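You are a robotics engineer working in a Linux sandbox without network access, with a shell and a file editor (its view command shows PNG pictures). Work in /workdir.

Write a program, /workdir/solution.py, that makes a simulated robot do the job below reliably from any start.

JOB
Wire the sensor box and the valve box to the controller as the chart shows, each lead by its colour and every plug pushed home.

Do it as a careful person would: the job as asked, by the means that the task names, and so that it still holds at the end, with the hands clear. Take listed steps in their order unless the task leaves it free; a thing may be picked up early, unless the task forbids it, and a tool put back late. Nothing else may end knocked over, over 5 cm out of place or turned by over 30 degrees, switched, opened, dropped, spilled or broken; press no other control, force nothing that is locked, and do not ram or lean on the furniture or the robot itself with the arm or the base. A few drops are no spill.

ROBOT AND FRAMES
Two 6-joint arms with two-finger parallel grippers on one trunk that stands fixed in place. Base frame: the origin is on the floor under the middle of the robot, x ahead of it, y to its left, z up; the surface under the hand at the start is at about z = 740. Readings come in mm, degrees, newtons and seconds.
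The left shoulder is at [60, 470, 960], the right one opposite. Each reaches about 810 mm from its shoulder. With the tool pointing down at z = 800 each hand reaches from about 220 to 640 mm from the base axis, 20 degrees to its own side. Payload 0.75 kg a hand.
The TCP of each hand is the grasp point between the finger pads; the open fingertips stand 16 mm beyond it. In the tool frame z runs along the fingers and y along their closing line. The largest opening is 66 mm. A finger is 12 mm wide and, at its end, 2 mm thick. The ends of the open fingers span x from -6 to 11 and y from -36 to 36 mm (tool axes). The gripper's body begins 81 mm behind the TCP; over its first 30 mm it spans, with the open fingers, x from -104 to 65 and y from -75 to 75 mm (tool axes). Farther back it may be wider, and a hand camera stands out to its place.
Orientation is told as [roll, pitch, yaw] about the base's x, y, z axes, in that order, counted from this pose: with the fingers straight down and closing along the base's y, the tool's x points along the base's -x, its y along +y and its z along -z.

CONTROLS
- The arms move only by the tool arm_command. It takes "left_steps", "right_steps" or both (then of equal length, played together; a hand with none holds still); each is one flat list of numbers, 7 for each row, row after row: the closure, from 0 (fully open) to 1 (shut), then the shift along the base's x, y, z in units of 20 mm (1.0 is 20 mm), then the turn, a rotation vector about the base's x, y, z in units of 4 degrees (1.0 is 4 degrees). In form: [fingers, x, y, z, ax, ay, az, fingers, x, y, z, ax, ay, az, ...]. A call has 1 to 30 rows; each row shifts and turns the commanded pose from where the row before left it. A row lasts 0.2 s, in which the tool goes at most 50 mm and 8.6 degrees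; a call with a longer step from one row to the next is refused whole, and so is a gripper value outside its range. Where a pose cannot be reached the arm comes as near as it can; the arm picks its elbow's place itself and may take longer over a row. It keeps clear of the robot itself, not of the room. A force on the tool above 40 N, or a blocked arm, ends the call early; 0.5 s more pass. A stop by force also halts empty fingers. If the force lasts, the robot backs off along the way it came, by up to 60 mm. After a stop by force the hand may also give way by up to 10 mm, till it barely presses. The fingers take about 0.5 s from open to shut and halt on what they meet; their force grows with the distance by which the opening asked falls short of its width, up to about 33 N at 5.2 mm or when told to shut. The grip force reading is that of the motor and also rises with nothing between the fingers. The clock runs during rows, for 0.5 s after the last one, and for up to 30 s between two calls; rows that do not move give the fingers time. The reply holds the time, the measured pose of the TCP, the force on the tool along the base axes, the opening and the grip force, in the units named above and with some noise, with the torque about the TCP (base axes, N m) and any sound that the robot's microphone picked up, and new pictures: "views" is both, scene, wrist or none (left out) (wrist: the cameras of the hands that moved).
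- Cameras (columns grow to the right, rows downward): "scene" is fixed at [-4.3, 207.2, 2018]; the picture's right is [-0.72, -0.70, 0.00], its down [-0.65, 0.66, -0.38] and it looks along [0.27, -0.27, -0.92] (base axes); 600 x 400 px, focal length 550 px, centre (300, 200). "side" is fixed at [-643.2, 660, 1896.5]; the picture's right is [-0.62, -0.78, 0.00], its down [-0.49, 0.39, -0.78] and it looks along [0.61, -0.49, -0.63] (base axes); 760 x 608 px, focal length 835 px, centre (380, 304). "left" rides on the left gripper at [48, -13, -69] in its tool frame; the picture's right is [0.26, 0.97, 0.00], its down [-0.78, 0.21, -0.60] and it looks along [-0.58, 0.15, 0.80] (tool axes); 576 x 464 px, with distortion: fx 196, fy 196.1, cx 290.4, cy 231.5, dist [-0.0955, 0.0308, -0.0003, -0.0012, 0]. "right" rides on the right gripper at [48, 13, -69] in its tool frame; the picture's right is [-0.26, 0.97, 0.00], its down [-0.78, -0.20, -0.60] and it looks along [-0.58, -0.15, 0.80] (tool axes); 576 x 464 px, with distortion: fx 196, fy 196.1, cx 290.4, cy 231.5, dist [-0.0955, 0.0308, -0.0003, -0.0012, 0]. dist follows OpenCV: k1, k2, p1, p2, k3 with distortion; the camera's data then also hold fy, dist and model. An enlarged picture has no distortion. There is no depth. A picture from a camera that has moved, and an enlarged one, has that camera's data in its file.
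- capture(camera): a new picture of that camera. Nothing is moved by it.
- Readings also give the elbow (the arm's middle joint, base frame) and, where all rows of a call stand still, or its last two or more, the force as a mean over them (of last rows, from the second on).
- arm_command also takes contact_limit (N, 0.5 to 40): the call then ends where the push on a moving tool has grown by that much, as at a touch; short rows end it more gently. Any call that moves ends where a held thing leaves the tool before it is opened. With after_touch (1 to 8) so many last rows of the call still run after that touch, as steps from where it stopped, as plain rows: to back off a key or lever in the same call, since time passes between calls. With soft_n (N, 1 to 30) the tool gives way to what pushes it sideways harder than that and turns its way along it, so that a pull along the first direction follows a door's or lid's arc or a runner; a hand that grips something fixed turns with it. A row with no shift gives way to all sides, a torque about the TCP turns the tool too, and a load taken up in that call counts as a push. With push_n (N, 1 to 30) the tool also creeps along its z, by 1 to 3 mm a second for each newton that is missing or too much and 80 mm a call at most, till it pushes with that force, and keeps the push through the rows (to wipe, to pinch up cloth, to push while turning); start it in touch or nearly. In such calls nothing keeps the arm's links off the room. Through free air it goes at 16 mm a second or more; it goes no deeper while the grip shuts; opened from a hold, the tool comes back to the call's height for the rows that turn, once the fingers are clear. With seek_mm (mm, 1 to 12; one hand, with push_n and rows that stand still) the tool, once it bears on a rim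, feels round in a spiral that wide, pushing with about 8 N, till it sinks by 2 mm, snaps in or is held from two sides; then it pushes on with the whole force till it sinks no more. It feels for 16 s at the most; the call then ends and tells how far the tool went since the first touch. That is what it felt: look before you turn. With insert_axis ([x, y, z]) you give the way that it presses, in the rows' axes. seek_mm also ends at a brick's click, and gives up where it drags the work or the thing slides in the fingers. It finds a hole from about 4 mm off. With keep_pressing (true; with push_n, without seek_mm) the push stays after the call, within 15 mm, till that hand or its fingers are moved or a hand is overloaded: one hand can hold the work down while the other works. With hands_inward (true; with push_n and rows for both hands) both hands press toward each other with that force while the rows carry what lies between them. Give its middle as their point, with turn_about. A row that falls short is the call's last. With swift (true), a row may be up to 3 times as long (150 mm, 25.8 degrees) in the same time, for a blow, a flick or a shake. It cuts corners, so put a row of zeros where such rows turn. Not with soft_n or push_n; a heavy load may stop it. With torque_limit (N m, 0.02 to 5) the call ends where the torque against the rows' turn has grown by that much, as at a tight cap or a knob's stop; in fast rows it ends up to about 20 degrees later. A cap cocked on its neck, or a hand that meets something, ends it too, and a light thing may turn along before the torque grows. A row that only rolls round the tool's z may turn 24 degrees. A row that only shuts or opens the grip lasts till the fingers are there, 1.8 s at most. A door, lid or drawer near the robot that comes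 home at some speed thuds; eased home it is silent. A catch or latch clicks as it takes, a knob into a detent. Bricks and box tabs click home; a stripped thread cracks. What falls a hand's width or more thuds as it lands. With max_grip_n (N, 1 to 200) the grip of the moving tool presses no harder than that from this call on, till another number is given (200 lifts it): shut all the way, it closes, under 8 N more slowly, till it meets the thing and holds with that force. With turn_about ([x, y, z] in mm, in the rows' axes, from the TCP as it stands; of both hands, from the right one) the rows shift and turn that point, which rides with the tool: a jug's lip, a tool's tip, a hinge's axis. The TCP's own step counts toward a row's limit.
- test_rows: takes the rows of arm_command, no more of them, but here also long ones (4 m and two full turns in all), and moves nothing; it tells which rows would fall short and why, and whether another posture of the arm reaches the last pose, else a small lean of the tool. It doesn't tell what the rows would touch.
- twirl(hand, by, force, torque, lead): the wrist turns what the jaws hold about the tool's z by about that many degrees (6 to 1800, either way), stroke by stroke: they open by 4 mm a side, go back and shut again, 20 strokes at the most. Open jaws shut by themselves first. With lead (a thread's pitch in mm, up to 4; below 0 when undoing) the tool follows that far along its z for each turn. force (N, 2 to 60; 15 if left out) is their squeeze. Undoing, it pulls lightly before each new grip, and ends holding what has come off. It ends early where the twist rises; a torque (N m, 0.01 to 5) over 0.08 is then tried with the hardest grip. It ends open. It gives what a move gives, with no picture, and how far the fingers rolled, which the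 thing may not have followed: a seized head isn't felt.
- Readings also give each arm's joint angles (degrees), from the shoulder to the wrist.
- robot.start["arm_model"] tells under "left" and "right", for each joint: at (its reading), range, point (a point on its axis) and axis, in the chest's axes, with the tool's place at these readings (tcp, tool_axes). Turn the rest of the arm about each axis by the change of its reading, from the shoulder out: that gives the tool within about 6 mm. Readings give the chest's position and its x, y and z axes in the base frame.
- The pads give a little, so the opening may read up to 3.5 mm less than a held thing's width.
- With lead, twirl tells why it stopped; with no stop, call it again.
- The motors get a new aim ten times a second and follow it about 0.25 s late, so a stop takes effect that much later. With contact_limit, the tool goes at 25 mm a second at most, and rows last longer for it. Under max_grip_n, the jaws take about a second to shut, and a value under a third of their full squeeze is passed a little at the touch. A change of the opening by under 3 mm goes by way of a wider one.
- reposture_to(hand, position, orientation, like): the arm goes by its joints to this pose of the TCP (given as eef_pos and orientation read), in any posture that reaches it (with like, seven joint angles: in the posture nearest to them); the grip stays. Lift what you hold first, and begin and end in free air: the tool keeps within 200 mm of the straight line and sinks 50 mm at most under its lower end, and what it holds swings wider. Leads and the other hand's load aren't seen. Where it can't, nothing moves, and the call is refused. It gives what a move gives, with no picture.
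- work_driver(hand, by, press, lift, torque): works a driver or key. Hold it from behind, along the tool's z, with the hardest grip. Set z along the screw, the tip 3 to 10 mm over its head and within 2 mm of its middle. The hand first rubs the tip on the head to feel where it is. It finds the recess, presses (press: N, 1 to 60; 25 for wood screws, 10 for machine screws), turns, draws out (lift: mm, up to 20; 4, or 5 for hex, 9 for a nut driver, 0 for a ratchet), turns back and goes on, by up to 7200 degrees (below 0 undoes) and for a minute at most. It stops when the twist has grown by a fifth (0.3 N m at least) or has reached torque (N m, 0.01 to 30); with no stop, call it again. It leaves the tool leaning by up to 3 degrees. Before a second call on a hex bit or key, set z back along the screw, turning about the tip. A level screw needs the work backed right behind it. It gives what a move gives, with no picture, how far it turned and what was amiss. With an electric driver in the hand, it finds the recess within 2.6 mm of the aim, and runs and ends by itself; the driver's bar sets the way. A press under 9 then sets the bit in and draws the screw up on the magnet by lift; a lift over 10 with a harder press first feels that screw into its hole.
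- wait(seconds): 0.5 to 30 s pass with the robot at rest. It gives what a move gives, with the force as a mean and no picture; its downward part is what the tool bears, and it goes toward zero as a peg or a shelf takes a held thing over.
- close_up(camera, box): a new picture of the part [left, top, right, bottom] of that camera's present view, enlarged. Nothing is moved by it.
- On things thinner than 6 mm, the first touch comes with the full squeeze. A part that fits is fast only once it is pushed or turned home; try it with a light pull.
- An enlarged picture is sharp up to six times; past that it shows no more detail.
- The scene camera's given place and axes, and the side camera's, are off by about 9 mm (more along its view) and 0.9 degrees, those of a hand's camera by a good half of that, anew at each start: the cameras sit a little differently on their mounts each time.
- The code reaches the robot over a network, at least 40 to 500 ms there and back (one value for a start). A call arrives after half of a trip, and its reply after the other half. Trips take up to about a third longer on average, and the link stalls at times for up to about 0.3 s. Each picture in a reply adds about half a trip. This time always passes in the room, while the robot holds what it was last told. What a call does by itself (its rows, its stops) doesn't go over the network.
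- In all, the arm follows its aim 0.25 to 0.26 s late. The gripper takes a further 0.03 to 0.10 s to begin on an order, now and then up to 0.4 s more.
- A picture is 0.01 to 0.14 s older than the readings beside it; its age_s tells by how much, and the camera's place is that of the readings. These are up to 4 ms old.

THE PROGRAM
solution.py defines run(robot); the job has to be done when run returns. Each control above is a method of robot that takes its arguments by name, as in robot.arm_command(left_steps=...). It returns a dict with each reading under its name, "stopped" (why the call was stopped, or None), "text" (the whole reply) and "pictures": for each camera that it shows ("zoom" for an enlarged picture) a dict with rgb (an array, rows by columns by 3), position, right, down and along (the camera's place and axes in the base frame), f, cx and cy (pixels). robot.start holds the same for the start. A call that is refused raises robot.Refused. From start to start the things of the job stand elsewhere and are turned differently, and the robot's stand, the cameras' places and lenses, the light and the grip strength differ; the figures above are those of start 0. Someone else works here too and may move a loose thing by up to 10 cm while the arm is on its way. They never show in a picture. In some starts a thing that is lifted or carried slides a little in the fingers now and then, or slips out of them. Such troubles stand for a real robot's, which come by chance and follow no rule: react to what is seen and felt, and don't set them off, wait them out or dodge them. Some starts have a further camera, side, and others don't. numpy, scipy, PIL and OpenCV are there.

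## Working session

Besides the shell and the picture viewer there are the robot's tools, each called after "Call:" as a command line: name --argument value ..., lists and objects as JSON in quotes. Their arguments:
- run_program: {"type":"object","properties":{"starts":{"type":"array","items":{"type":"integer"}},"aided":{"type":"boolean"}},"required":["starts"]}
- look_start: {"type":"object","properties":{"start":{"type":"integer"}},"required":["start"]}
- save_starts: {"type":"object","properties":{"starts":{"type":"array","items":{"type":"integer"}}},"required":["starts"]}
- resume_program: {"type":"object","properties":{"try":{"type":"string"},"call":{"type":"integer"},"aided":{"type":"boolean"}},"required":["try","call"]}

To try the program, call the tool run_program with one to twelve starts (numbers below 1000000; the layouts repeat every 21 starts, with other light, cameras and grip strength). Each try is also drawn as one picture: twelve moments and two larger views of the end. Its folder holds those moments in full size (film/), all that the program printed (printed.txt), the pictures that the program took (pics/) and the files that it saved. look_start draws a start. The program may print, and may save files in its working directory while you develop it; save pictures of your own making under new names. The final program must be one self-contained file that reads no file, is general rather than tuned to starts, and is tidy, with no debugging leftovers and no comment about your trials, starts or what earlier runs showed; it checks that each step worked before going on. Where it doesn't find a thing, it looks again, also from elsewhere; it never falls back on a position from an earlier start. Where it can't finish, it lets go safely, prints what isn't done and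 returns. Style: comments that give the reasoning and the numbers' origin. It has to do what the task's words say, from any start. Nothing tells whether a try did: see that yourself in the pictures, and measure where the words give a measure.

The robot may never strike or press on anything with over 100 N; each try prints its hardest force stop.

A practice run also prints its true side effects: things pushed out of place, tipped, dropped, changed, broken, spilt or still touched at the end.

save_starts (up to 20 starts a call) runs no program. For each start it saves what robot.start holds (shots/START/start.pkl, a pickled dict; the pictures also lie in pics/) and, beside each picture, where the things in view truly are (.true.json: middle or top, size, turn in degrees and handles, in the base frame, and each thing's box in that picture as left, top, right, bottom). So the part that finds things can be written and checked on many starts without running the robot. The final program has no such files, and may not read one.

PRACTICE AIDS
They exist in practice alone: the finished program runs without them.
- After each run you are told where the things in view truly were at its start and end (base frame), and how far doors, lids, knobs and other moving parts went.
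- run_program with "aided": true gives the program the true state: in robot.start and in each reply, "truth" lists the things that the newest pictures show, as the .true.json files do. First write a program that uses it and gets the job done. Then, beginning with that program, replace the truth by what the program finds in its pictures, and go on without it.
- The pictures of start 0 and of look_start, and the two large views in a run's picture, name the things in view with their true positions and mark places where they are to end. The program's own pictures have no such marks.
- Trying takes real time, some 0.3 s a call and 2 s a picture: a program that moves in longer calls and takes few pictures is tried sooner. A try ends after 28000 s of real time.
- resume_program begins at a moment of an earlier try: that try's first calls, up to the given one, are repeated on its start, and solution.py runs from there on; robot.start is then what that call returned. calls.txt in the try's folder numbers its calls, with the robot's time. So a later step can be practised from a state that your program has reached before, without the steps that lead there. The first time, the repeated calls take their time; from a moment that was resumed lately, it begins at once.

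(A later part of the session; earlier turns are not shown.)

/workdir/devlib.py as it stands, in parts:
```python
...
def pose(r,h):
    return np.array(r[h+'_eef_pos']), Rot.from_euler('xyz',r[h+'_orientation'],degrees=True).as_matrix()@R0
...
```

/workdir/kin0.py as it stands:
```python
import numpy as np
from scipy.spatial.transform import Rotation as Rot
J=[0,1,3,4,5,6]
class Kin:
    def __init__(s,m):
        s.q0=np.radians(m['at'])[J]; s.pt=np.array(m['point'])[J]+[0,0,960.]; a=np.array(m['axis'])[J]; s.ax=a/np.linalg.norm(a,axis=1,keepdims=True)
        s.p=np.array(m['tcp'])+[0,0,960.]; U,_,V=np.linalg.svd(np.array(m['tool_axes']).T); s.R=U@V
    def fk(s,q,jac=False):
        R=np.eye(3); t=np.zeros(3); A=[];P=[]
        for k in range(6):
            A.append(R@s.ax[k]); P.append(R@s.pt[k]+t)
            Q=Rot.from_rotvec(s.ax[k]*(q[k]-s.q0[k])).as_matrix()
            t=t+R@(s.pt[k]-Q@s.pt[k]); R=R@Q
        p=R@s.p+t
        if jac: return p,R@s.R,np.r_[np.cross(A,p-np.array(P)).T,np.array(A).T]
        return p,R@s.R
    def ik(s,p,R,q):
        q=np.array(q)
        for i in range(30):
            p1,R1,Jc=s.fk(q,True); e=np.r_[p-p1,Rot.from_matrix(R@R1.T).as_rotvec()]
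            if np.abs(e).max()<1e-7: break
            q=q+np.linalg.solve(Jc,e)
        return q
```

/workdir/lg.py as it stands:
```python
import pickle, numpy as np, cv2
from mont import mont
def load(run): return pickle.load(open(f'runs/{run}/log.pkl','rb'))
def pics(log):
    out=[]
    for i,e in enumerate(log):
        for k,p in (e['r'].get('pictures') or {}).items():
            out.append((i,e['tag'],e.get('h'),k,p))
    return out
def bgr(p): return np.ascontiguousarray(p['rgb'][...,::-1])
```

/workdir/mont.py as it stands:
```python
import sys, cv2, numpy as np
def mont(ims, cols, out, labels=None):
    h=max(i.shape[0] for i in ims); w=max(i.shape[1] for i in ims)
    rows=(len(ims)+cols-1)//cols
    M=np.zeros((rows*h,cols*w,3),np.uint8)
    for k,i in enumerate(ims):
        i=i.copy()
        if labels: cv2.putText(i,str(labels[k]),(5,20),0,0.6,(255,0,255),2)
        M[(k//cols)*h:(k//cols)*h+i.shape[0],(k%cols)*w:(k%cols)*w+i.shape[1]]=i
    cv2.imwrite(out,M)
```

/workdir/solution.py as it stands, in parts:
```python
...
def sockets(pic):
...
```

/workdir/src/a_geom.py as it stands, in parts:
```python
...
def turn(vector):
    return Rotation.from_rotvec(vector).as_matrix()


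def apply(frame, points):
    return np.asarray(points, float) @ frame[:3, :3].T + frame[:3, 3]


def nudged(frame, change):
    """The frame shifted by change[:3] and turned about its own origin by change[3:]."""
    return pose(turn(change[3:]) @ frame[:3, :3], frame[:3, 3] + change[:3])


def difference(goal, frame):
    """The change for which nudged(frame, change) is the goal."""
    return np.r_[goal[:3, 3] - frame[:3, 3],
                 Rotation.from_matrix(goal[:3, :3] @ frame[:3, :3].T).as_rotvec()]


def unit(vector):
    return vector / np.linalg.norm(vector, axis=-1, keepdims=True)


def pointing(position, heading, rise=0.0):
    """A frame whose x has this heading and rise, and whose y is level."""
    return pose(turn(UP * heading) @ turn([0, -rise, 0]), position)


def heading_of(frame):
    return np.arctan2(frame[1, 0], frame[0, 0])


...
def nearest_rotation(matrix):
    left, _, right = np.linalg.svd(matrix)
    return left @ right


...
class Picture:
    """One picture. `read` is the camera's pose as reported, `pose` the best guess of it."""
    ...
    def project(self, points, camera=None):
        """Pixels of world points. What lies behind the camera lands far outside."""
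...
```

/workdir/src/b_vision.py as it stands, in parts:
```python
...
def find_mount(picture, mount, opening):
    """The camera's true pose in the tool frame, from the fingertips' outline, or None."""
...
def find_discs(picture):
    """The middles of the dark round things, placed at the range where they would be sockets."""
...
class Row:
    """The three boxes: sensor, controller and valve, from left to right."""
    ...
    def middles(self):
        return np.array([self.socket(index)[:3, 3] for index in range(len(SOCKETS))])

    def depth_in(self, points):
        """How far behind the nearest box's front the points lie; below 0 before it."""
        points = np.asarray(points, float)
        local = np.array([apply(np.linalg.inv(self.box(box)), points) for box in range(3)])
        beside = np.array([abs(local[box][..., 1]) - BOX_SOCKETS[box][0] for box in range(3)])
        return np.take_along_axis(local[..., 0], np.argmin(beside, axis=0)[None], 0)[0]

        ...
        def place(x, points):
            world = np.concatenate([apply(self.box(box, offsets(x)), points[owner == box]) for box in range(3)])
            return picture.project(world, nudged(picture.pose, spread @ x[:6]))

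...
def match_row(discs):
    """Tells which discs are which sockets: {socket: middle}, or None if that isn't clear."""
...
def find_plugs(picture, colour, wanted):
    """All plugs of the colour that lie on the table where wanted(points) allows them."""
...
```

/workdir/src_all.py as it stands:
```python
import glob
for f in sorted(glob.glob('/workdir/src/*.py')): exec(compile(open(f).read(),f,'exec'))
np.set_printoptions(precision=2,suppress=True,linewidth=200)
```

```bash
cd /workdir; cat > t6.py <<'E'
from lg import *
exec(open('src_all.py').read())
from devlib import pose as rpose
from kin0 import *
import time
def locate(pic,match,row=None):
    ks=[k for k in match if SOCKETS[k][0]==1]; ys=np.array([SOCKETS[k][1] for k in ks]); P=np.array([match[k] for k in ks])
    y=unit((ys-ys.mean())@P); x=unit(np.cross(y,UP)); 
    return pose(np.c_[x,y,np.cross(x,y)],P.mean(0)-ys.mean()*y)
views=[]
ref=pose(position=[0,0,SOCKET_Z])
mounts={}
log=load('004_start1')
for h in ('left','right'):
    p,R=rpose(log[0]['r'],h); M0=np.linalg.inv(pose(R,p))@Picture(log[0]['r']['pictures'][h]).read
    P=[x for x in pics(log) if x[1]=='fing' and x[2]==h]
    mounts[h]=(M0,find_mount(Picture(P[3][4]),M0,40.0),Kin(log[0]['r']['arm_model'][h]))
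row=Row(ref)
S=np.diag([4,4,4,.05,.05,.05])
for run in ('004_start1','005_start1'):
  log=load(run); last={}
  for x in pics(log):
    h=x[2]
    if x[1]=='start': continue
    r=log[x[0]]['r']
    if h+'_joint angles' in r: q=np.radians(r[h+'_joint angles'])[J]
    pic=Picture(x[4]); d=find_discs(pic)
    m=match_row(d) if len(d) else None
    if m is not None: last[h]=ref@np.linalg.inv(locate(pic,m))
    if h not in last:
        if run=='005_start1': last[h]=keep
        else: continue
    pic.pose=last[h]@pic.read
    d=find_discs(pic); mid=row.middles(); D=d[:,None]-mid[None]; n=np.linalg.norm(D,axis=2); i,j=np.where(n<22)
    if len(i)<2: continue
    pic.pose=nudged(pic.pose,np.r_[-np.median(D[i,j],0),0,0,0])
    for it in range(2):
        X,cov,rims=row.fit(pic,S,reaches=(6,4,2.5,1.5),measure=(0 if h=='left' else 2) if x[0] in (6,22) and run[2]=='4' else None); pic.pose=nudged(pic.pose,S@X)
    last[h]=pic.pose@np.linalg.inv(pic.read)
    if h=='left': keep=last[h]
    M0,M,K=mounts[h]; T=pic.read@np.linalg.inv(M0); q=K.ik(T[:3,3],T[:3,:3],q)
    views.append((run,x[0],x[1],x[3],h,q,pic.pose@np.linalg.inv(M),rims,pic,np.sqrt(np.diag(S@cov@S))))
print(row.offsets)
pickle.dump(([v[:8]+(v[8].pose,v[9]) for v in views],mounts),open('views.pkl','wb'))
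V=[v for v in views if v[0][2]=='4']
def res(x):
    W=pointing([x[0],x[1],0],x[2]); out=[x[3:]/rad(2)]
    for v in V:
        K=mounts[v[4]][2]; p,R=K.fk(v[5]+(x[3:9] if v[4]=='left' else x[9:])); e=difference(W@v[6],pose(R,p)); out.append(e/[2,2,2,.01,.01,.01])
    return np.concatenate(out)
s=least_squares(res,np.r_[500,60,0,np.zeros(12)]); x=s.x; print(x[:2],np.degrees(x[2:]))
W=pointing([x[0],x[1],0],x[2])
for v in views:
    K=mounts[v[4]][2]; T=W@v[6]; p,R=K.fk(v[5]+(x[3:9] if v[4]=='left' else x[9:])); e=difference(T,pose(R,p))
    if v[2]!='step': print(v[0][2],*v[1:5],'n%.1f'%v[7].sum(),'e',e[:3].round(1),np.degrees(e[3:]).round(1),'sd',v[9][:3].round(1),np.degrees(v[9][3:]).round(1))
prev=None
for v in [v for v in views if v[2]=='step'][3:36]:
    K=mounts[v[4]][2]; T=W@v[6]; dq=np.degrees(K.ik(T[:3,3],T[:3,:3],v[5])-v[5]);p,R=K.fk(v[5]+x[3:9])
    if prev is None: prev=v[5]
    print('q',np.degrees(v[5]-prev).round(1),'d',dq.round(2),'e',(T[:3,3]-p).round(1))
# plugs
for v in V:
    pic=v[8]; pic.pose=W@pic.pose; row.controller=W@ref
    if v[1] not in (2,5,8,9,10,20,23,25,26): continue
    tr=[t for t in load(v[0])[0]['r']['truth'] if 'plug' in t['name']]
    t0=time.time();o=''
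    for c in HUES:
        for pl in find_plugs(pic,c,lambda P:(row.depth_in(P)<0)&(P[:,0]>150)):
            t=min(tr,key=lambda t:np.linalg.norm(pl.middle-t['centre']))
            o+='\n    %s %s h%.1f rise%.1f like%.2f s%.2f f%d b%d'%(c,(pl.middle-t['centre']).round(1),np.degrees(heading_of(pl.frame))-t['yaw']-90,np.degrees(pl.frame[2,0]),pl.likeness,pl.sides,pl.front,pl.back)
    print(v[1:5],round(time.time()-t0,1),o)
E
python3 t6.py | sed 's/  */ /g'
```

```text
[[ 0.58 3.03 -0. ]
 [ 0. 0. 0. ]
 [ 0.15 -0.42 0.02]]
[499.87 43.25] [-0.64 2.08 -0.69 0.41 -3.7 1.07 -5.36 0.05 -0.85 0.42 3.98 1.37 -1.88]
4 1 row left left n9.7 e [ 6.1 -1.4 4.5] [-0.2 1.1 -0.2] sd [1. 0.4 1.5] [0. 0.3 0. ]
4 2 row zoom left n6.4 e [-7. -4.1 -0.3] [ 0.3 -1.4 0.6] sd [1. 0.4 1.2] [0. 0.2 0.1]
4 3 row zoom left n3.2 e [ 9.2 -1.7 2.8] [0. 1. 0.] sd [1.5 2. 1.4] [0.2 0.3 0.3]
4 4 row left left n9.4 e [4.4 0.5 6. ] [-0.1 2.6 -0.4] sd [0.7 0.2 1.7] [0. 0.4 0. ]
4 5 row zoom left n5.3 e [-5.5 -1.4 -1.4] [ 0.1 -0.6 0.4] sd [0.8 0.2 1.5] [0. 0.4 0.1]
4 6 row zoom left n4.0 e [-4.4 1.8 -2. ] [-0.2 -0.7 -0.8] sd [1.2 1.6 1.9] [0.1 0.5 0.4]
4 7 row left left n7.2 e [-0.3 3.3 -0.5] [0.3 0.9 0.1] sd [0.7 0.2 1.8] [0. 0.5 0. ]
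4 8 row zoom left n3.9 e [-2.7 3.3 -2.8] [ 0.2 -0. -0.1] sd [0.7 0.6 1.7] [0.1 0.5 0.1]
4 18 row right right n7.8 e [3.9 2.4 2.1] [ 0.5 0.5 -0.4] sd [1.2 0.5 1.6] [0.1 0.4 0.1]
4 20 row zoom right n6.4 e [6. 2. 1.4] [ 0.5 0.5 -0.1] sd [0.9 0.4 1. ] [0. 0.2 0.1]
4 21 row right right n6.8 e [1.5 1.3 2.6] [ 0.2 1. -0.2] sd [0.8 0.4 1.9] [0. 0.5 0.1]
4 22 row zoom right n2.0 e [-2. 4. 1.3] [-0.2 0.4 -0.3] sd [3.3 3.7 2.6] [0.3 0.8 1.3]
4 23 row zoom right n5.3 e [-4.4 3.2 -1.3] [-0. -0.9 -0.9] sd [0.8 0.3 1.4] [0. 0.4 0.1]
4 24 row right right n3.7 e [ 1.7 -2.1 0.9] [ 0. 1.3 -0.3] sd [0.9 0.4 2. ] [0. 0.7 0.1]
4 25 row zoom right n2.9 e [ 0.9 -3.8 1.5] [0.5 1.6 0.8] sd [0.8 0.9 1.5] [0.1 0.5 0.2]
4 26 fing right right n4.9 e [ 2.5 -1.3 -2.4] [0.4 0.6 0. ] sd [1.2 0.7 1.5] [0.1 0.4 0.1]
4 28 fing right right n2.1 e [-5. -3.4 -2.5] [ 0.8 -0.3 0.9] sd [1.9 1.9 2.2] [0.2 0.6 0.3]
4 30 fing right right n2.0 e [-5. -2.6 -3.7] [ 0.4 -0.6 0.8] sd [2.4 3.5 2.3] [0.4 0.6 0.7]
q [0. 0. 0. 0. 0. 0.] d [ 2.23 -0.95 2.13 -5.03 0.43 -3.93] e [-2.8 5.1 -4.6]
q [-0. 0. 0. -0.2 -0.2 0.1] d [ 2.24 -0.98 2.18 -5.04 0.38 -3.89] e [-2.9 5.1 -4.5]
q [-0. 0. 1. -0.4 -0.6 0.4] d [ 2.22 -0.93 2.02 -4.86 0.49 -4.08] e [-2.9 4.9 -4.3]
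q [-0. 0. 1.6 -0.6 -1. 0.5] d [ 2.24 -0.96 2.14 -4.97 0.41 -3.95] e [-3.1 5.2 -4.5]
q [-0.2 -0.1 2.3 -0.8 -1.4 0.6] d [ 2.35 -0.94 2.33 -5.49 0.28 -3.41] e [-3.4 5.1 -4.9]
q [-0.2 -0.1 2.3 -0.9 -1.3 0.6] d [ 2.18 -0.97 2.01 -4.61 0.55 -4.33] e [-3.1 5.3 -4.2]
q [-0.2 -0.1 1.9 -1. -1.1 0.7] d [ 2.14 -0.93 1.86 -4.48 0.6 -4.5 ] e [-2.7 5. -4. ]
q [-0.2 -0.1 1.1 -0.8 -0.7 0.7] d [ 2.14 -0.96 1.92 -4.52 0.58 -4.46] e [-2.7 5.1 -4. ]
q [ 0. -0.1 0.4 -0.7 -0.3 0.7] d [ 2.21 -0.94 2.06 -4.9 0.45 -4.06] e [-2.7 5. -4.5]
q [ 0.1 0.3 -0.6 -0.3 0.2 0.6] d [ 2.21 -0.99 2.16 -4.91 0.41 -4.01] e [-2.9 5.2 -4.4]
q [ 0.4 0.8 -1.5 -0.1 0.7 0.5] d [ 2.2 -0.97 2.14 -4.94 0.41 -3.99] e [-2.6 5.2 -4.5]
q [ 0.5 1.1 -2.2 0.1 1. 0.4] d [ 2.22 -0.99 2.16 -4.94 0.42 -3.98] e [-2.8 5.2 -4.4]
q [ 0.6 1.6 -3.2 0.3 1.5 0.2] d [ 2.24 -0.99 2.22 -4.98 0.38 -3.92] e [-2.9 5.2 -4.7]
q [ 0.6 1.7 -3.1 0.3 1.3 0.1] d [ 2.03 -0.73 1.42 -4.03 0.97 -4.83] e [-1.7 5. -4.4]
q [ 0.7 1.7 -2.3 0.1 0.8 0.2] d [ 2.26 -1.05 2.33 -5.05 0.32 -3.86] e [-3.2 5.3 -4.6]
q [ 0.6 1.7 -1.4 -0.1 0.3 0.1] d [ 2.07 -1. 1.83 -4.07 0.62 -4.86] e [-2.7 5.1 -3.9]
q [ 0.5 1.6 -0.8 -0.3 -0.1 0.1] d [ 2.3 -1.02 2.29 -5.13 0.35 -3.75] e [-3.4 5.2 -4.5]
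q [ 0.5 1.2 -0.7 -0.3 0. 0.1] d [ 2.25 -1.03 2.22 -4.9 0.39 -4. ] e [-3.3 5.2 -4.3]
q [ 0.5 0.9 -0.7 -0.2 0.3 0.1] d [ 2.2 -0.97 2.09 -4.72 0.45 -4.21] e [-3. 5.2 -4.6]
q [ 0.5 0.6 -0.6 -0. 0.6 0. ] d [ 2.24 -0.99 2.15 -4.89 0.42 -4.02] e [-3. 5.1 -4.4]
q [ 0.5 0.4 -0.6 0.2 0.8 -0.4] d [ 2.22 -0.95 2.06 -4.78 0.49 -4.13] e [-2.9 5. -4.5]
q [ 0.5 0.4 -0.6 0.2 0.9 -0.4] d [ 2.2 -0.97 2.06 -4.69 0.48 -4.25] e [-2.9 5.1 -4.4]
q [ 0.5 0.4 -0.7 0.2 0.6 -0.4] d [ 2.29 -0.97 2.21 -5.11 0.4 -3.79] e [-3.1 5.1 -4.6]
q [ 0.5 0.4 -0.6 -0.1 0.2 -0.3] d [ 2.27 -0.96 2.13 -5.01 0.42 -3.91] e [-3. 4.9 -4.4]
q [ 0.5 0.4 -0.6 -0.3 -0. 0.1] d [ 2.2 -1.04 2.15 -4.75 0.43 -4.16] e [-3. 5.2 -4.2]
q [ 0.5 0.4 -0.5 -0.6 -0.4 0.6] d [ 1.93 -0.72 1.18 -3.6 1.1 -5.31] e [-1.4 4.8 -3.9]
q [ 0.5 0.5 -0.5 -0.7 -0.7 0.8] d [ 1.93 -0.75 1.17 -3.46 1.13 -5.46] e [-1.6 4.8 -3.7]
q [ 0.5 0.9 -0.4 -0.9 -1. 1.1] d [ 2.21 -0.99 2.1 -4.85 0.47 -4.07] e [-2.9 5.1 -4.2]
q [ 0.5 1.1 -0.3 -1.1 -1.3 1.4] d [ 2.23 -0.95 2.09 -4.91 0.45 -4.01] e [-3. 5. -4.5]
q [ 0.4 1.2 -0.2 -1.1 -1.2 1.3] d [ 2.18 -0.95 1.93 -4.53 0.56 -4.4 ] e [-3. 4.8 -4.2]
q [ 0.4 1.2 -0.3 -0.9 -0.8 1.3] d [ 2.25 -0.93 2.1 -4.9 0.45 -4. ] e [-3.2 5. -4.7]
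q [ 0.4 1.2 -0.3 -0.8 -0.6 1. ] d [ 2.24 -0.94 2.07 -4.85 0.46 -4.03] e [-3.1 5. -4.5]
q [ 0.4 1.2 -0.3 -0.6 -0.2 0.7] d [ 2.15 -0.98 1.97 -4.52 0.53 -4.42] e [-2.8 5.1 -4.1]
(2, 'row', 'zoom', 'left') 0.0 
(5, 'row', 'zoom', 'left') 0.1 
(8, 'row', 'zoom', 'left') 0.2 
 yellow [-22.1 2. 6.5] h-1.2 rise-2.3 like0.99 s1.00 f17 b24
(20, 'row', 'zoom', 'right') 0.0 
(23, 'row', 'zoom', 'right') 0.0 
(25, 'row', 'zoom', 'right') 0.1 
 blue [-25.2 11.7 8.3] h-2.1 rise-4.6 like1.00 s0.96 f17 b20
(26, 'fing', 'right', 'right') 0.4 
 green [-19.2 -1.7 8.6] h0.1 rise-1.7 like0.87 s0.62 f0 b20
 green [-29.8 1.4 7.6] h-2.0 rise-0.8 like0.85 s0.62 f14 b4
 blue [-25.7 10.8 9.8] h-0.9 rise-2.5 like0.96 s1.00 f16 b22
 blue [-26.9 7.6 11.2] h-0.5 rise-3.0 like0.96 s1.00 f17 b24
```

```bash
cd /workdir; cat > t7.py <<'E'
from lg import *
exec(open('src_all.py').read())
for run,h in (('004_start1','left'),('004_start3','right')):
    P=[x for x in pics(load(run)) if x[1]=='row' and x[2]==h]
    for a,bs in ((3,(4,5)),(6,(7,))):
        A=Picture(P[a][4]); da=find_discs(A); la=unit(apply(np.linalg.inv(A.pose),da))
        for b in bs:
            B=Picture(P[b][4]); db=find_discs(B); print(run,a,b,'moved',difference(A.pose,B.pose)*[1,1,1,57,57,57])
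            for p in apply(np.linalg.inv(B.pose),db):
                if np.linalg.norm(p)>420: continue
                k=np.argmax(la@unit(p)); u=A.project(p,np.eye(4)); v=A.project(la[k]*100,np.eye(4))
                if np.linalg.norm(u-v)<3: print('  ',u.round(0),(v-u).round(2),round(np.linalg.norm(p),1),round(np.linalg.norm(da[k]-A.eye),1))
E
python3 t7.py| sed 's/  */ /g'
```

```text
004_start1 3 4 moved [-0.4 0.7 0. 0.04 0.04 0.07]
 [276. 146.] [-1.44 -0.31] 246.5 249.8
 [237. 142.] [-1.26 -0.32] 255.4 261.1
 [200. 139.] [-1.2 -0.2] 270.6 276.8
 [164. 137.] [-1.21 -0.21] 293.9 297.9
 [ 95. 131.] [-1.21 -0.18] 349.6 356.5
 [ 52. 126.] [-1.66 -0.4 ] 385.5 391.6
004_start1 3 5 moved [-0.4 0.8 0. 0.05 0.04 0.07]
 [460. 169.] [-1.76 -0.51] 319.1 326.8
 [422. 164.] [-1.72 -0.47] 290.5 299.6
 [352. 155.] [-1.58 -0.4 ] 253.9 258.7
 [314. 150.] [-1.53 -0.34] 246.5 250.3
004_start1 6 7 moved [-0.1 1.2 -0.3 0.2 -0.29 -0.17]
 [341. 210.] [-0.64 -2.02] 211.2 213.3
 [298. 206.] [-0.8 -1.85] 202.1 202.8
 [254. 203.] [-0.87 -1.65] 203.7 207.3
004_start3 3 4 moved [-0.5 -0.9 0.1 -0.07 0.03 -0.08]
 [258. 180.] [ 1.13 -0.55] 268.8 275.3
004_start3 3 5 moved [-0.6 -1.1 0.1 -0.09 0.03 -0.08]
 [294. 169.] [ 1.37 -0.57] 257.2 260.1
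 [362. 150.] [ 1.37 -0.4 ] 270.5 275.7
 [399. 140.] [ 1.35 -0.32] 284.8 286.7
 [436. 129.] [ 1.46 -0.35] 307.2 313.6
 [476. 118.] [ 1.71 -0.38] 332.1 339.7
 [523. 103.] [ 2.12 -0.53] 360.7 369.5
004_start3 6 7 moved [ 0.5 -1.1 -0.1 -0.17 -0.36 0.07]
 [266. 225.] [ 0.22 -1.94] 222.5 223.2
 [343. 204.] [ 0.53 -1.76] 218.2 219.2
```

```bash
cd /workdir
cat > t8.py <<'E'
from lg import *; from kin0 import *; from devlib import pose
np.set_printoptions(precision=2,suppress=True,linewidth=200)
log=load('005_start1'); K=Kin(log[0]['r']['arm_model']['left'])
A=[];B=[]
for e in log:
    if e['tag']!='step': continue
    r=e['r']; q=np.radians(r['left_joint angles'])[J]; p,R=pose(r,'left')
    qr=K.ik(p,R,q); qc=K.ik(*e['cmd'],q); Jc=K.fk(qr,True)[2]
    A.append(qc-qr); B.append(Jc.T@np.r_[r['left_wrist_force'],1000*np.array(r['left_wrist_torque'])]/1000)
A=np.array(A);B=np.array(B)
for j in range(6):
    c=np.polyfit(A[:,j],B[:,j],1); print(j,'k Nm/rad',c[0].round(1),'zero at deg',np.degrees(-c[1]/c[0]).round(2),'res',np.std(B[:,j]-np.polyval(c,A[:,j])).round(2),'range',B[:,j].min().round(2),B[:,j].max().round(2),np.corrcoef(A[:,j],B[:,j])[0,1].round(2))
print(np.degrees(qr)); print(Jc)
E
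python3 t8.py
```

```text
0 k Nm/rad -33.8 zero at deg 0.06 res 0.39 range -0.79 0.77 -0.38
1 k Nm/rad -15.3 zero at deg 0.68 res 0.47 range -1.04 1.3 -0.32
2 k Nm/rad -116.3 zero at deg -1.39 res 0.39 range -1.45 1.56 -0.91
3 k Nm/rad 15.4 zero at deg 0.52 res 0.13 range -0.24 0.39 0.39
4 k Nm/rad 62.3 zero at deg 0.95 res 0.58 range -1.08 0.85 0.3
5 k Nm/rad -3.9 zero at deg -0.49 res 0.03 range -0.07 0.08 -0.66
[ 57.49  41.66  82.2  -36.73  47.76  85.06]
[[-406.6   -83.75 -182.92 -126.39  -30.51    0.01]
 [-364.1   131.38  286.95  -22.07  197.28    0.05]
 [  -0.   -538.58 -294.69  -73.52   -6.98    0.01]
 [   0.      0.84    0.84   -0.45    0.85   -0.5 ]
 [   0.      0.54    0.54    0.7     0.15   -0.05]
 [  -1.      0.     -0.      0.56    0.5     0.87]]
```

```bash
cd /workdir; cat > src/c_arm.py <<'E'


# ---------------------------------------------------------------- an arm

FULL_OPENING = 66.0
HAND_DOWN = np.diag([-1.0, 1.0, -1.0])       # the tool's axes when its orientation reads zero
JOINTS = [0, 1, 3, 4, 5, 6]                  # of the seven that are read, the third is fixed
PLAY = rad([0.3, 0.85, 0.55, 0.27, 0.28, 0.35])   # a joint's usual lag from friction
OFFSET_DOUBT = rad([1.5, 1.5, 1.5, 3.0, 3.0, 3.0])  # "mostly 2 to 6 degrees", mainly in the wrist


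class Arm:
    """One arm, moved in true poses.

    Its true joint angles are the read ones plus `offsets`, which the camera measures on the boxes.
    Its motors reach an angle only if they are aimed past it, by `sag` for the weight and by `play`
    in the direction of travel for the friction; both are learnt from the readings."""

    def __init__(self, robot, side):
        self.robot, self.side = robot, side
        self.sign = 1 if side == "left" else -1
        start, model = robot.start, robot.start["arm_model"][side]
        chest = pose(nearest_rotation(np.array(start["chest axes"]).T), start["chest position"])
        self.zero = rad(model["at"])[JOINTS]
        self.limits = rad(model["range"])[JOINTS]
        self.pivots = apply(chest, np.array(model["point"])[JOINTS])
        self.axes = unit(np.array(model["axis"])[JOINTS]) @ chest[:3, :3].T
        self.tool = chest @ pose(nearest_rotation(np.array(model["tool_axes"]).T), model["tcp"])
        self.offsets, self.doubt = np.zeros(6), np.diag(OFFSET_DOUBT ** 2)
        self.sag, self.play = np.zeros(6), PLAY.copy()
        self.joints = self.zero
        self.aim = self.take(start)
        self.told_mount = self.mount = np.linalg.inv(self.aim) @ Picture(start["pictures"][side]).read
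        self.asked = FULL_OPENING

    # -- kinematics

    def chain(self, joints):
        """The tool's pose at these joint angles, and its change per radian of each of them."""
        frame, axes, pivots = np.eye(4), [], []
        for axis, pivot, angle in zip(self.axes, self.pivots, joints - self.zero):
            axes.append(frame[:3, :3] @ axis)
            pivots.append(apply(frame, pivot))
            rotation = turn(axis * angle)
            frame = frame @ pose(rotation, pivot - rotation @ pivot)
        frame = frame @ self.tool
        return frame, np.r_[np.cross(axes, frame[:3, 3] - np.array(pivots)).T, np.array(axes).T]

    def solve(self, goal, joints):
        """The joint angles for a pose, near the given ones, or None if there are none."""
        for _ in range(40):
            frame, slopes = self.chain(joints)
            miss = difference(goal, frame)
            if np.abs(miss * [1, 1, 1, 300, 300, 300]).max() < 0.005:
                return joints
            step = np.linalg.lstsq(slopes, miss, rcond=None)[0]
            joints = joints + step / max(1.0, np.abs(step).max() / 0.35)
        return None

    def reach_margin(self, goal):
        """By how many mm the wrist could go farther from the shoulder; below 0 if out of reach."""
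        shoulder, elbow, wrist = self.pivots[[1, 2, 4]]
        length = np.linalg.norm(elbow - shoulder) + np.linalg.norm(wrist - elbow)
        return length - np.linalg.norm(apply(goal @ np.linalg.inv(self.tool), wrist) - shoulder)

    @property
    def pose(self):
        return self.chain(self.joints + self.offsets)[0]

    # -- readings

    def take(self, reply):
        """Notes a reply's readings and gives the tool's pose as read."""
        rotation = Rotation.from_euler("xyz", reply[self.side + "_orientation"], degrees=True).as_matrix()
        read = pose(rotation @ HAND_DOWN, reply[self.side + "_eef_pos"])
        self.update_joints(read, rad(reply[self.side + "_joint angles"])[JOINTS])
        self.opening = reply[self.side + "_gripper_width"]
        self.force = np.array(reply[self.side + "_wrist_force"])
        self.stopped = reply["stopped"]
        return read

    def update_joints(self, read, rough):
        # The pose is read ten times finer than the joints. Offsets drift as the posture changes.
        joints = self.solve(read, rough)
        joints = rough if joints is None else joints
        travel = np.abs(joints - self.joints)[:5].max()
        self.doubt = self.doubt + np.diag((OFFSET_DOUBT * 0.3) ** 2) * travel + np.eye(6) * rad(0.005) ** 2
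        self.joints = joints

    def look(self, spots=None, least=96):
        """A picture from the hand: the whole view, or enlarged round the given world points."""
        if spots is None:
            data = self.robot.capture(camera=self.side)["pictures"][self.side]
        else:
            whole = Picture(self.robot.start["pictures"][self.side])
            size = np.array([whole.width, whole.height])
            pixels = np.clip(whole.project(spots, self.pose @ self.mount), 0, size)
            low, high = pixels.min(axis=0), pixels.max(axis=0)
            half = size / 2 * np.clip(((high - low) / size).max(), least / whole.width, 1.0)
            middle = np.clip((low + high) / 2, half, size - half)
            box = [int(round(edge)) for edge in np.r_[middle - half, middle + half]]
            data = self.robot.close_up(camera=self.side, box=box)["pictures"]["zoom"]
        picture = Picture(data)
        self.update_joints(picture.read @ np.linalg.inv(self.told_mount), self.joints)
        picture.pose = self.pose @ self.mount
        return picture

    def correct(self, picture, row):
        """Corrects the offsets, and the picture's pose, by the boxes in the picture.
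        Gives how much of each socket's rim was found."""
        tool, slopes = self.chain(self.joints + self.offsets)
        slopes[:3] += np.cross(slopes[3:].T, picture.eye - tool[:3, 3]).T
        root = np.linalg.cholesky(self.doubt)
        spread = slopes @ root
        # Whole sockets are found even when the pose is far off, and give the fit its start.
        start = np.zeros(6)
        discs, middles = find_discs(picture), row.middles()
        if len(discs):
            views = unit(middles - picture.eye)
            misses = discs[:, None] - middles[None]
            misses -= 0.7 * (misses * views).sum(2, keepdims=True) * views
            pairs = np.argwhere(np.linalg.norm(misses, axis=2) < 20)
            if len(pairs):
                def miss(x):
                    moved = nudged(picture.pose, spread @ x) @ np.linalg.inv(picture.pose)
                    out = apply(moved, discs[pairs[:, 0]]) - middles[pairs[:, 1]]
                    out -= 0.9 * (out * views[pairs[:, 1]]).sum(1, keepdims=True) * views[pairs[:, 1]]
                    return np.r_[out.ravel() / 0.5, x]
                start = least_squares(miss, start, loss="soft_l1", f_scale=3).x
        x, covariance, rims = row.fit(picture, spread, start)
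        if rims.max() < 0.4:
            return 0 * rims
        self.offsets = self.offsets + root @ x
        # Errors of the boxes' model don't average out over pictures, so some doubt always stays.
        self.doubt = root @ (covariance + 0.01 * np.eye(6)) @ root.T + np.eye(6) * rad(0.01) ** 2
        picture.pose = self.pose @ self.mount
        return rims

    # -- moving

    def send(self, aims, rest=2, **options):
        """Aims the motors at these poses, one a row, and then holds still for `rest` rows."""
        closure = float(np.clip(1 - self.asked / FULL_OPENING, 0, 1))
        rows = []
        for aim in aims:
            step = difference(aim, self.aim)
            count = int(np.ceil(max(np.linalg.norm(step[:3]) / 45, np.linalg.norm(step[3:]) / rad(8), 0.1)))
            rows += [[closure, *(step[:3] / 20 / count), *(step[3:] / rad(4) / count)]] * count
            self.aim = aim
        rows += [[closure, 0, 0, 0, 0, 0, 0]] * rest
        for first in range(0, len(rows), 30):
            steps = [float(number) for row in rows[first:first + 30] for number in row]
            self.take(self.robot.arm_command(**{self.side + "_steps": steps}, **options))
            if self.stopped:                 # the motors are now aimed about where the arm stands
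                self.aim = self.chain(self.joints + self.sag)[0]
                return False
        return True

    def lead(self):
        """By how much each motor is aimed past its joint."""
        aimed = self.solve(self.aim, self.joints + self.sag)
        return self.sag if aimed is None else aimed - self.joints

    def follow(self, path, learn=True, extra=0.0, rest=2):
        """Goes through these read joint angles, one set a row, making up for sag and friction.
        `extra` is added to the aim over the path, to press on something."""
        drag = np.clip(self.lead() - self.sag, -self.play, self.play)
        first = previous = self.joints
        aims, run = [], np.zeros(6)
        for k, joints in enumerate(path):
            step = joints - previous
            # The friction changes sides within a tenth of a degree of a joint's turning round.
            drag = np.clip(drag + self.play * step / rad(0.04), -self.play, self.play)
            run = np.where(step * run >= 0, run + step, step)
            aims.append(self.chain(joints + self.sag + drag + extra * (k + 1) / len(path))[0])
            previous = joints
        done = self.send(aims, rest)
        if done and learn:
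            # Only a joint that has been sliding one way to the end shows its sag.
            sliding = (abs(run) > rad(0.08)) & ((self.joints - (previous - run)) * np.sign(run) > rad(0.05))
            stuck = (abs(run) > rad(0.08)) & ~sliding
            miss = previous - self.joints
            self.sag = self.sag + np.where(sliding, 0.9, np.where(stuck, 0.9, 0.0)) * miss
        return done

    def path_to(self, goals, pace):
        """Read joint angles along straight lines through true poses, `pace` mm a row and slower
        toward the end, so that no joint swings past its place. None if they can't be reached."""
        frame, joints, path = self.pose, self.joints + self.offsets, []
        for number, goal in enumerate(goals):
            change = difference(goal, frame)
            length = max(np.linalg.norm(change[:3]), np.linalg.norm(change[3:]) * 250, 0.01)
            left = [0.0]
            while left[-1] < length:
                left.append(left[-1] + (min(pace, 1.0 + left[-1]) if number == len(goals) - 1 else pace))
            for share in 1 - np.array(left[-2::-1]) / left[-1]:
                joints = self.solve(nudged(frame, share * change), joints)
                if joints is None or np.any(abs(joints - self.offsets - self.limits.mean(1))
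                                            > np.diff(self.limits)[:, 0] / 2 - rad(2)):
                    return None
                path.append(joints - self.offsets)
            frame = goal
        return path

    def go(self, *goals, pace=25.0, opening=None, within=None, **options):
        """Moves through true poses; with `within`, corrects till the tool is that near the last."""
        if opening is not None:
            self.asked = opening
        for _ in range(4):
            path = self.path_to(goals, pace)
            if path is None or not self.follow(path, **options):
                return False
            if within is None or np.linalg.norm(self.pose[:3, 3] - goals[-1][:3, 3]) < within:
                break
            goals = goals[-1:]
        return True

    def grip(self, opening, rows=3):
        self.asked = opening
        return self.send([], rows)

    def learn_friction(self):
        """Swings all joints a little each way: the lags' mean is the sag, half their gap the play."""
        middle, leads = self.joints + self.lead(), []
        for angles in ([0.7, 1.3, 1.7, 1.9, 2.0], [1.0, 0.0, -0.9, -1.4, -1.7, -1.9, -2.0]):
            self.send([self.chain(middle + rad(angle) * np.array([1, 1, -1, 1, 1, 1]))[0] for angle in angles])
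            leads.append(self.lead())
        self.sag = (leads[0] + leads[1]) / 2
        self.play = np.clip(abs(leads[0] - leads[1]) / 2, PLAY / 3, PLAY * 3)
E
cat > src/d_survey.py <<'E'


# ---------------------------------------------------------------- getting to know the place

class Unfinished(Exception):
    """The job can't go on."""


def hand(position, heading=0.0, lean=0.0):
    """The tool's pose with the fingers leaning forward by `lean` from straight down."""
    return pointing(position, heading, lean) @ pose(HAND_DOWN)


def calibrate_camera(arm):
    """Measures where the camera truly sits on the hand."""
    for lean in (35, 15, 55, 0):             # each lean puts another ground behind the fingertips
        arm.go(hand([320, arm.sign * 230, 900], 0, rad(lean)), opening=40.0)
        tips = apply(arm.pose, [(x, y, TIP_Z - z) for x in (-18, 18) for y in (-34, 34) for z in (0, 15)])
        mount = find_mount(arm.look(tips), arm.told_mount, arm.opening)
        if mount is not None:
            arm.mount = mount
            return
    raise Unfinished(f"the {arm.side} camera doesn't show the fingertips")


def controller_from(match):
    """The controller's frame from the middles of its sockets."""
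    own = [index for index in match if SOCKETS[index][0] == 1]
    ys, middles = np.array([SOCKETS[index][1] for index in own]), np.array([match[index] for index in own])
    left = unit((ys - ys.mean()) @ middles)
    inward = unit(np.cross(left, UP))
    return pose(np.c_[inward, left, np.cross(inward, left)], middles.mean(axis=0) - ys.mean() * left)
E
cat > dev_wrap.py <<'E'


# ---- development only: records every call
import pickle as _pk, time as _tm, traceback as _tb
_TXT = []
def note(*a):
    _TXT.append(' '.join(np.array2string(x, precision=2, suppress_small=True, max_line_width=200) if isinstance(x, np.ndarray) else ('%.2f' % x if isinstance(x, float) else str(x)) for x in a))
    _TXT[-1] = '[%d] ' % len(_REC) + _TXT[-1]
_REC = []
class _Wrap:
    def __init__(s, robot):
        s._r = robot; s.start = robot.start; s.Refused = robot.Refused; s.truth = robot.start.get('truth')
    def __getattr__(s, name):
        def call(**kw):
            r = getattr(s._r, name)(**kw)
            rr = {k: v for k, v in r.items() if k != 'pictures'}
            rr['pictures'] = {c: {k: (cv2.imencode('.png', v, [cv2.IMWRITE_PNG_COMPRESSION, 1])[1] if k == 'rgb' else v) for k, v in p.items()} for c, p in (r.get('pictures') or {}).items()}
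            if r.get('truth'): s.truth = r['truth']
            _REC.append((name, kw, rr))
            if r.get('stopped'): note('STOPPED', r['stopped'])
            return r
        return call
_run = run
def run(robot):
    t = _tm.time(); c = _tm.process_time()
    try:
        _run(_Wrap(robot))
    except Exception:
        note(_tb.format_exc()); print(_tb.format_exc()[-600:])
    finally:
        note('real', _tm.time() - t, 'cpu', _tm.process_time() - c, 'pics', sum(len(r[2]['pictures']) for r in _REC))
        open('log.txt', 'w').write('\n'.join(_TXT) + '\n')
        _pk.dump((robot.start, _REC), open('rec.pkl', 'wb'))
E
cat > exp1.py <<'E'

def run(robot):
    arms=[Arm(robot,s) for s in ('left','right')]
    for a in arms:
        a.go(hand([280,a.sign*380,950],0,rad(20)))
    for a in arms:
        calibrate_camera(a); note('mount',difference(a.mount,a.told_mount)[:3])
        a.learn_friction(); note('sag',np.degrees(a.sag),'play',np.degrees(a.play))
        s=a.sign
        for p,hd,ln in (([300,150,900],0,45),([380,80,830],0,45),([370,200,830],-20,30),([420,120,820],20,30),([330,120,830],0,10),([420,30,820],0,40),([400,260,820],0,30),([420,160,810],0,30)):
            g=hand([p[0],s*p[1]+40,p[2]],rad(hd*s),rad(ln))
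            for k in range(3):
                ok=a.go(g,opening=66); e=difference(a.pose,g); note('go',p,ok,e[:3],np.degrees(e[3:]),'sag',np.degrees(a.sag))
            a.look()
            robot.close_up(camera=a.side,box=[30,20,300,237]); robot.close_up(camera=a.side,box=[276,20,546,237])
        a.go(hand([280,a.sign*380,950],0,rad(20)))
E
cat > build.sh <<'E'
#!/bin/bash
# build.sh [experiment.py] : dev build with recorder
cd /workdir; cat src/*.py $1 dev_wrap.py > solution.py; python3 -m py_compile solution.py && echo built
E
chmod +x build.sh; ./build.sh exp1.py
cat > rec.py <<'E'
import pickle, cv2, numpy as np, glob
from mont import mont
def load(run):
    start,rec=pickle.load(open(glob.glob(f'/workdir/runs/*{run}/rec.pkl')[-1],'rb')); return start,rec
def pic_of(e):
    for c,p in e[2]['pictures'].items():
        p=dict(p); p['rgb']=cv2.imdecode(p['rgb'],1); return p
def bgr(p): return np.ascontiguousarray(p['rgb'][...,::-1])
E
```

```text
built
```

Call:
run_program --starts '[1,12]' --aided true

```text
start 1: the program ran to its end; ended at 154 s after 110 calls; force stops 0; side effects: none; picture: runs/006_start1/film.png
truly, at the start (base frame, mm): red lab lead middle [349.0, 183.0, 743.0]; red lab plug middle [428.0, 258.0, 746.0], turned -63.0 degrees; red lab plug middle [456.0, 204.0, 746.0], turned -63.0 degrees; yellow lab lead middle [317.0, 67.0, 743.0]; yellow lab plug middle [402.0, 134.0, 746.0], turned -67.0 degrees; yellow lab plug middle [425.0, 79.0, 746.0], turned -67.0 degrees; green lab lead middle [275.0, -2.0, 744.0]; green lab plug middle [382.0, 12.0, 746.0], turned -99.0 degrees; green lab plug middle [375.0, -49.0, 746.0], turned -97.0 degrees; blue lab lead middle [350.0, -212.0, 743.0]; blue lab plug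 middle [452.0, -176.0, 746.0], turned -86.0 degrees; blue lab plug middle [455.0, -235.0, 746.0], turned -86.0 degrees
truly, at the end (base frame, mm): red lab lead middle [349.0, 183.0, 743.0]; red lab plug middle [428.0, 258.0, 746.0], turned -63.0 degrees; red lab plug middle [456.0, 204.0, 746.0], turned -63.0 degrees; yellow lab lead middle [317.0, 67.0, 743.0]; yellow lab plug middle [402.0, 134.0, 746.0], turned -67.0 degrees; yellow lab plug middle [425.0, 79.0, 746.0], turned -67.0 degrees; green lab lead middle [275.0, -2.0, 744.0]; green lab plug middle [382.0, 12.0, 746.0], turned -99.0 degrees; green lab plug middle [375.0, -49.0, 746.0], turned -97.0 degrees; blue lab lead middle [350.0, -212.0, 743.0]; blue lab plug middle [452.0, -176.0, 746.0], turned -86.0 degrees; blue lab plug middle [455.0, -235.0, 746.0], turned -86.0 degrees; orange t-shirt middle [439.0, -623.0, 764.0], its own corners (two of the hem, then the upper outer ends) [[371.0, -634.0, 741.0], [396.0, -632.0, 742.0], [472.0, -669.0, 741.0], [364.0, -514.0, 741.0]], the middle of its top edge [485.0, -574.0, 742.0], 21% lying open

start 12: the program ran to its end; ended at 149 s after 108 calls; force stops 0; side effects: none; picture: runs/006_start12/film.png
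truly, at the start (base frame, mm): red lab lead middle [342.0, 244.0, 743.0]; red lab plug middle [410.0, 329.0, 746.0], turned -55.0 degrees; red lab plug middle [445.0, 280.0, 746.0], turned -55.0 degrees; yellow lab lead middle [308.0, 119.0, 743.0]; yellow lab plug middle [401.0, 175.0, 746.0], turned -75.0 degrees; yellow lab plug middle [416.0, 117.0, 746.0], turned -75.0 degrees; green lab lead middle [356.0, -50.0, 743.0]; green lab plug middle [425.0, 34.0, 746.0], turned -56.0 degrees; green lab plug middle [459.0, -16.0, 746.0], turned -55.0 degrees; blue lab lead middle [339.0, -127.0, 744.0]; blue lab plug middle [441.0, -107.0, 746.0], turned -96.0 degrees; blue lab plug middle [444.0, -168.0, 746.0], turned -97.0 degrees; wiring chart middle [740.0, -61.0, 873.0], turned -90.0 degrees
truly, at the end (base frame, mm): red lab lead middle [342.0, 244.0, 743.0]; red lab plug middle [410.0, 329.0, 746.0], turned -55.0 degrees; red lab plug middle [445.0, 280.0, 746.0], turned -55.0 degrees; yellow lab lead middle [308.0, 119.0, 743.0]; yellow lab plug middle [401.0, 175.0, 746.0], turned -75.0 degrees; yellow lab plug middle [416.0, 117.0, 746.0], turned -75.0 degrees; green lab lead middle [356.0, -50.0, 743.0]; green lab plug middle [425.0, 34.0, 746.0], turned -56.0 degrees; green lab plug middle [459.0, -16.0, 746.0], turned -55.0 degrees; blue lab lead middle [339.0, -127.0, 744.0]; blue lab plug middle [441.0, -107.0, 746.0], turned -96.0 degrees; blue lab plug middle [444.0, -168.0, 746.0], turned -97.0 degrees; pressure gauge middle [370.0, 655.0, 765.0], turned -90.0 degrees; orange t-shirt middle [439.0, -623.0, 764.0], its own corners (two of the hem, then the upper outer ends) [[371.0, -634.0, 741.0], [396.0, -631.0, 742.0], [472.0, -669.0, 741.0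], [364.0, -514.0, 741.0]], the middle of its top edge [485.0, -574.0, 742.0], 21% lying open
```

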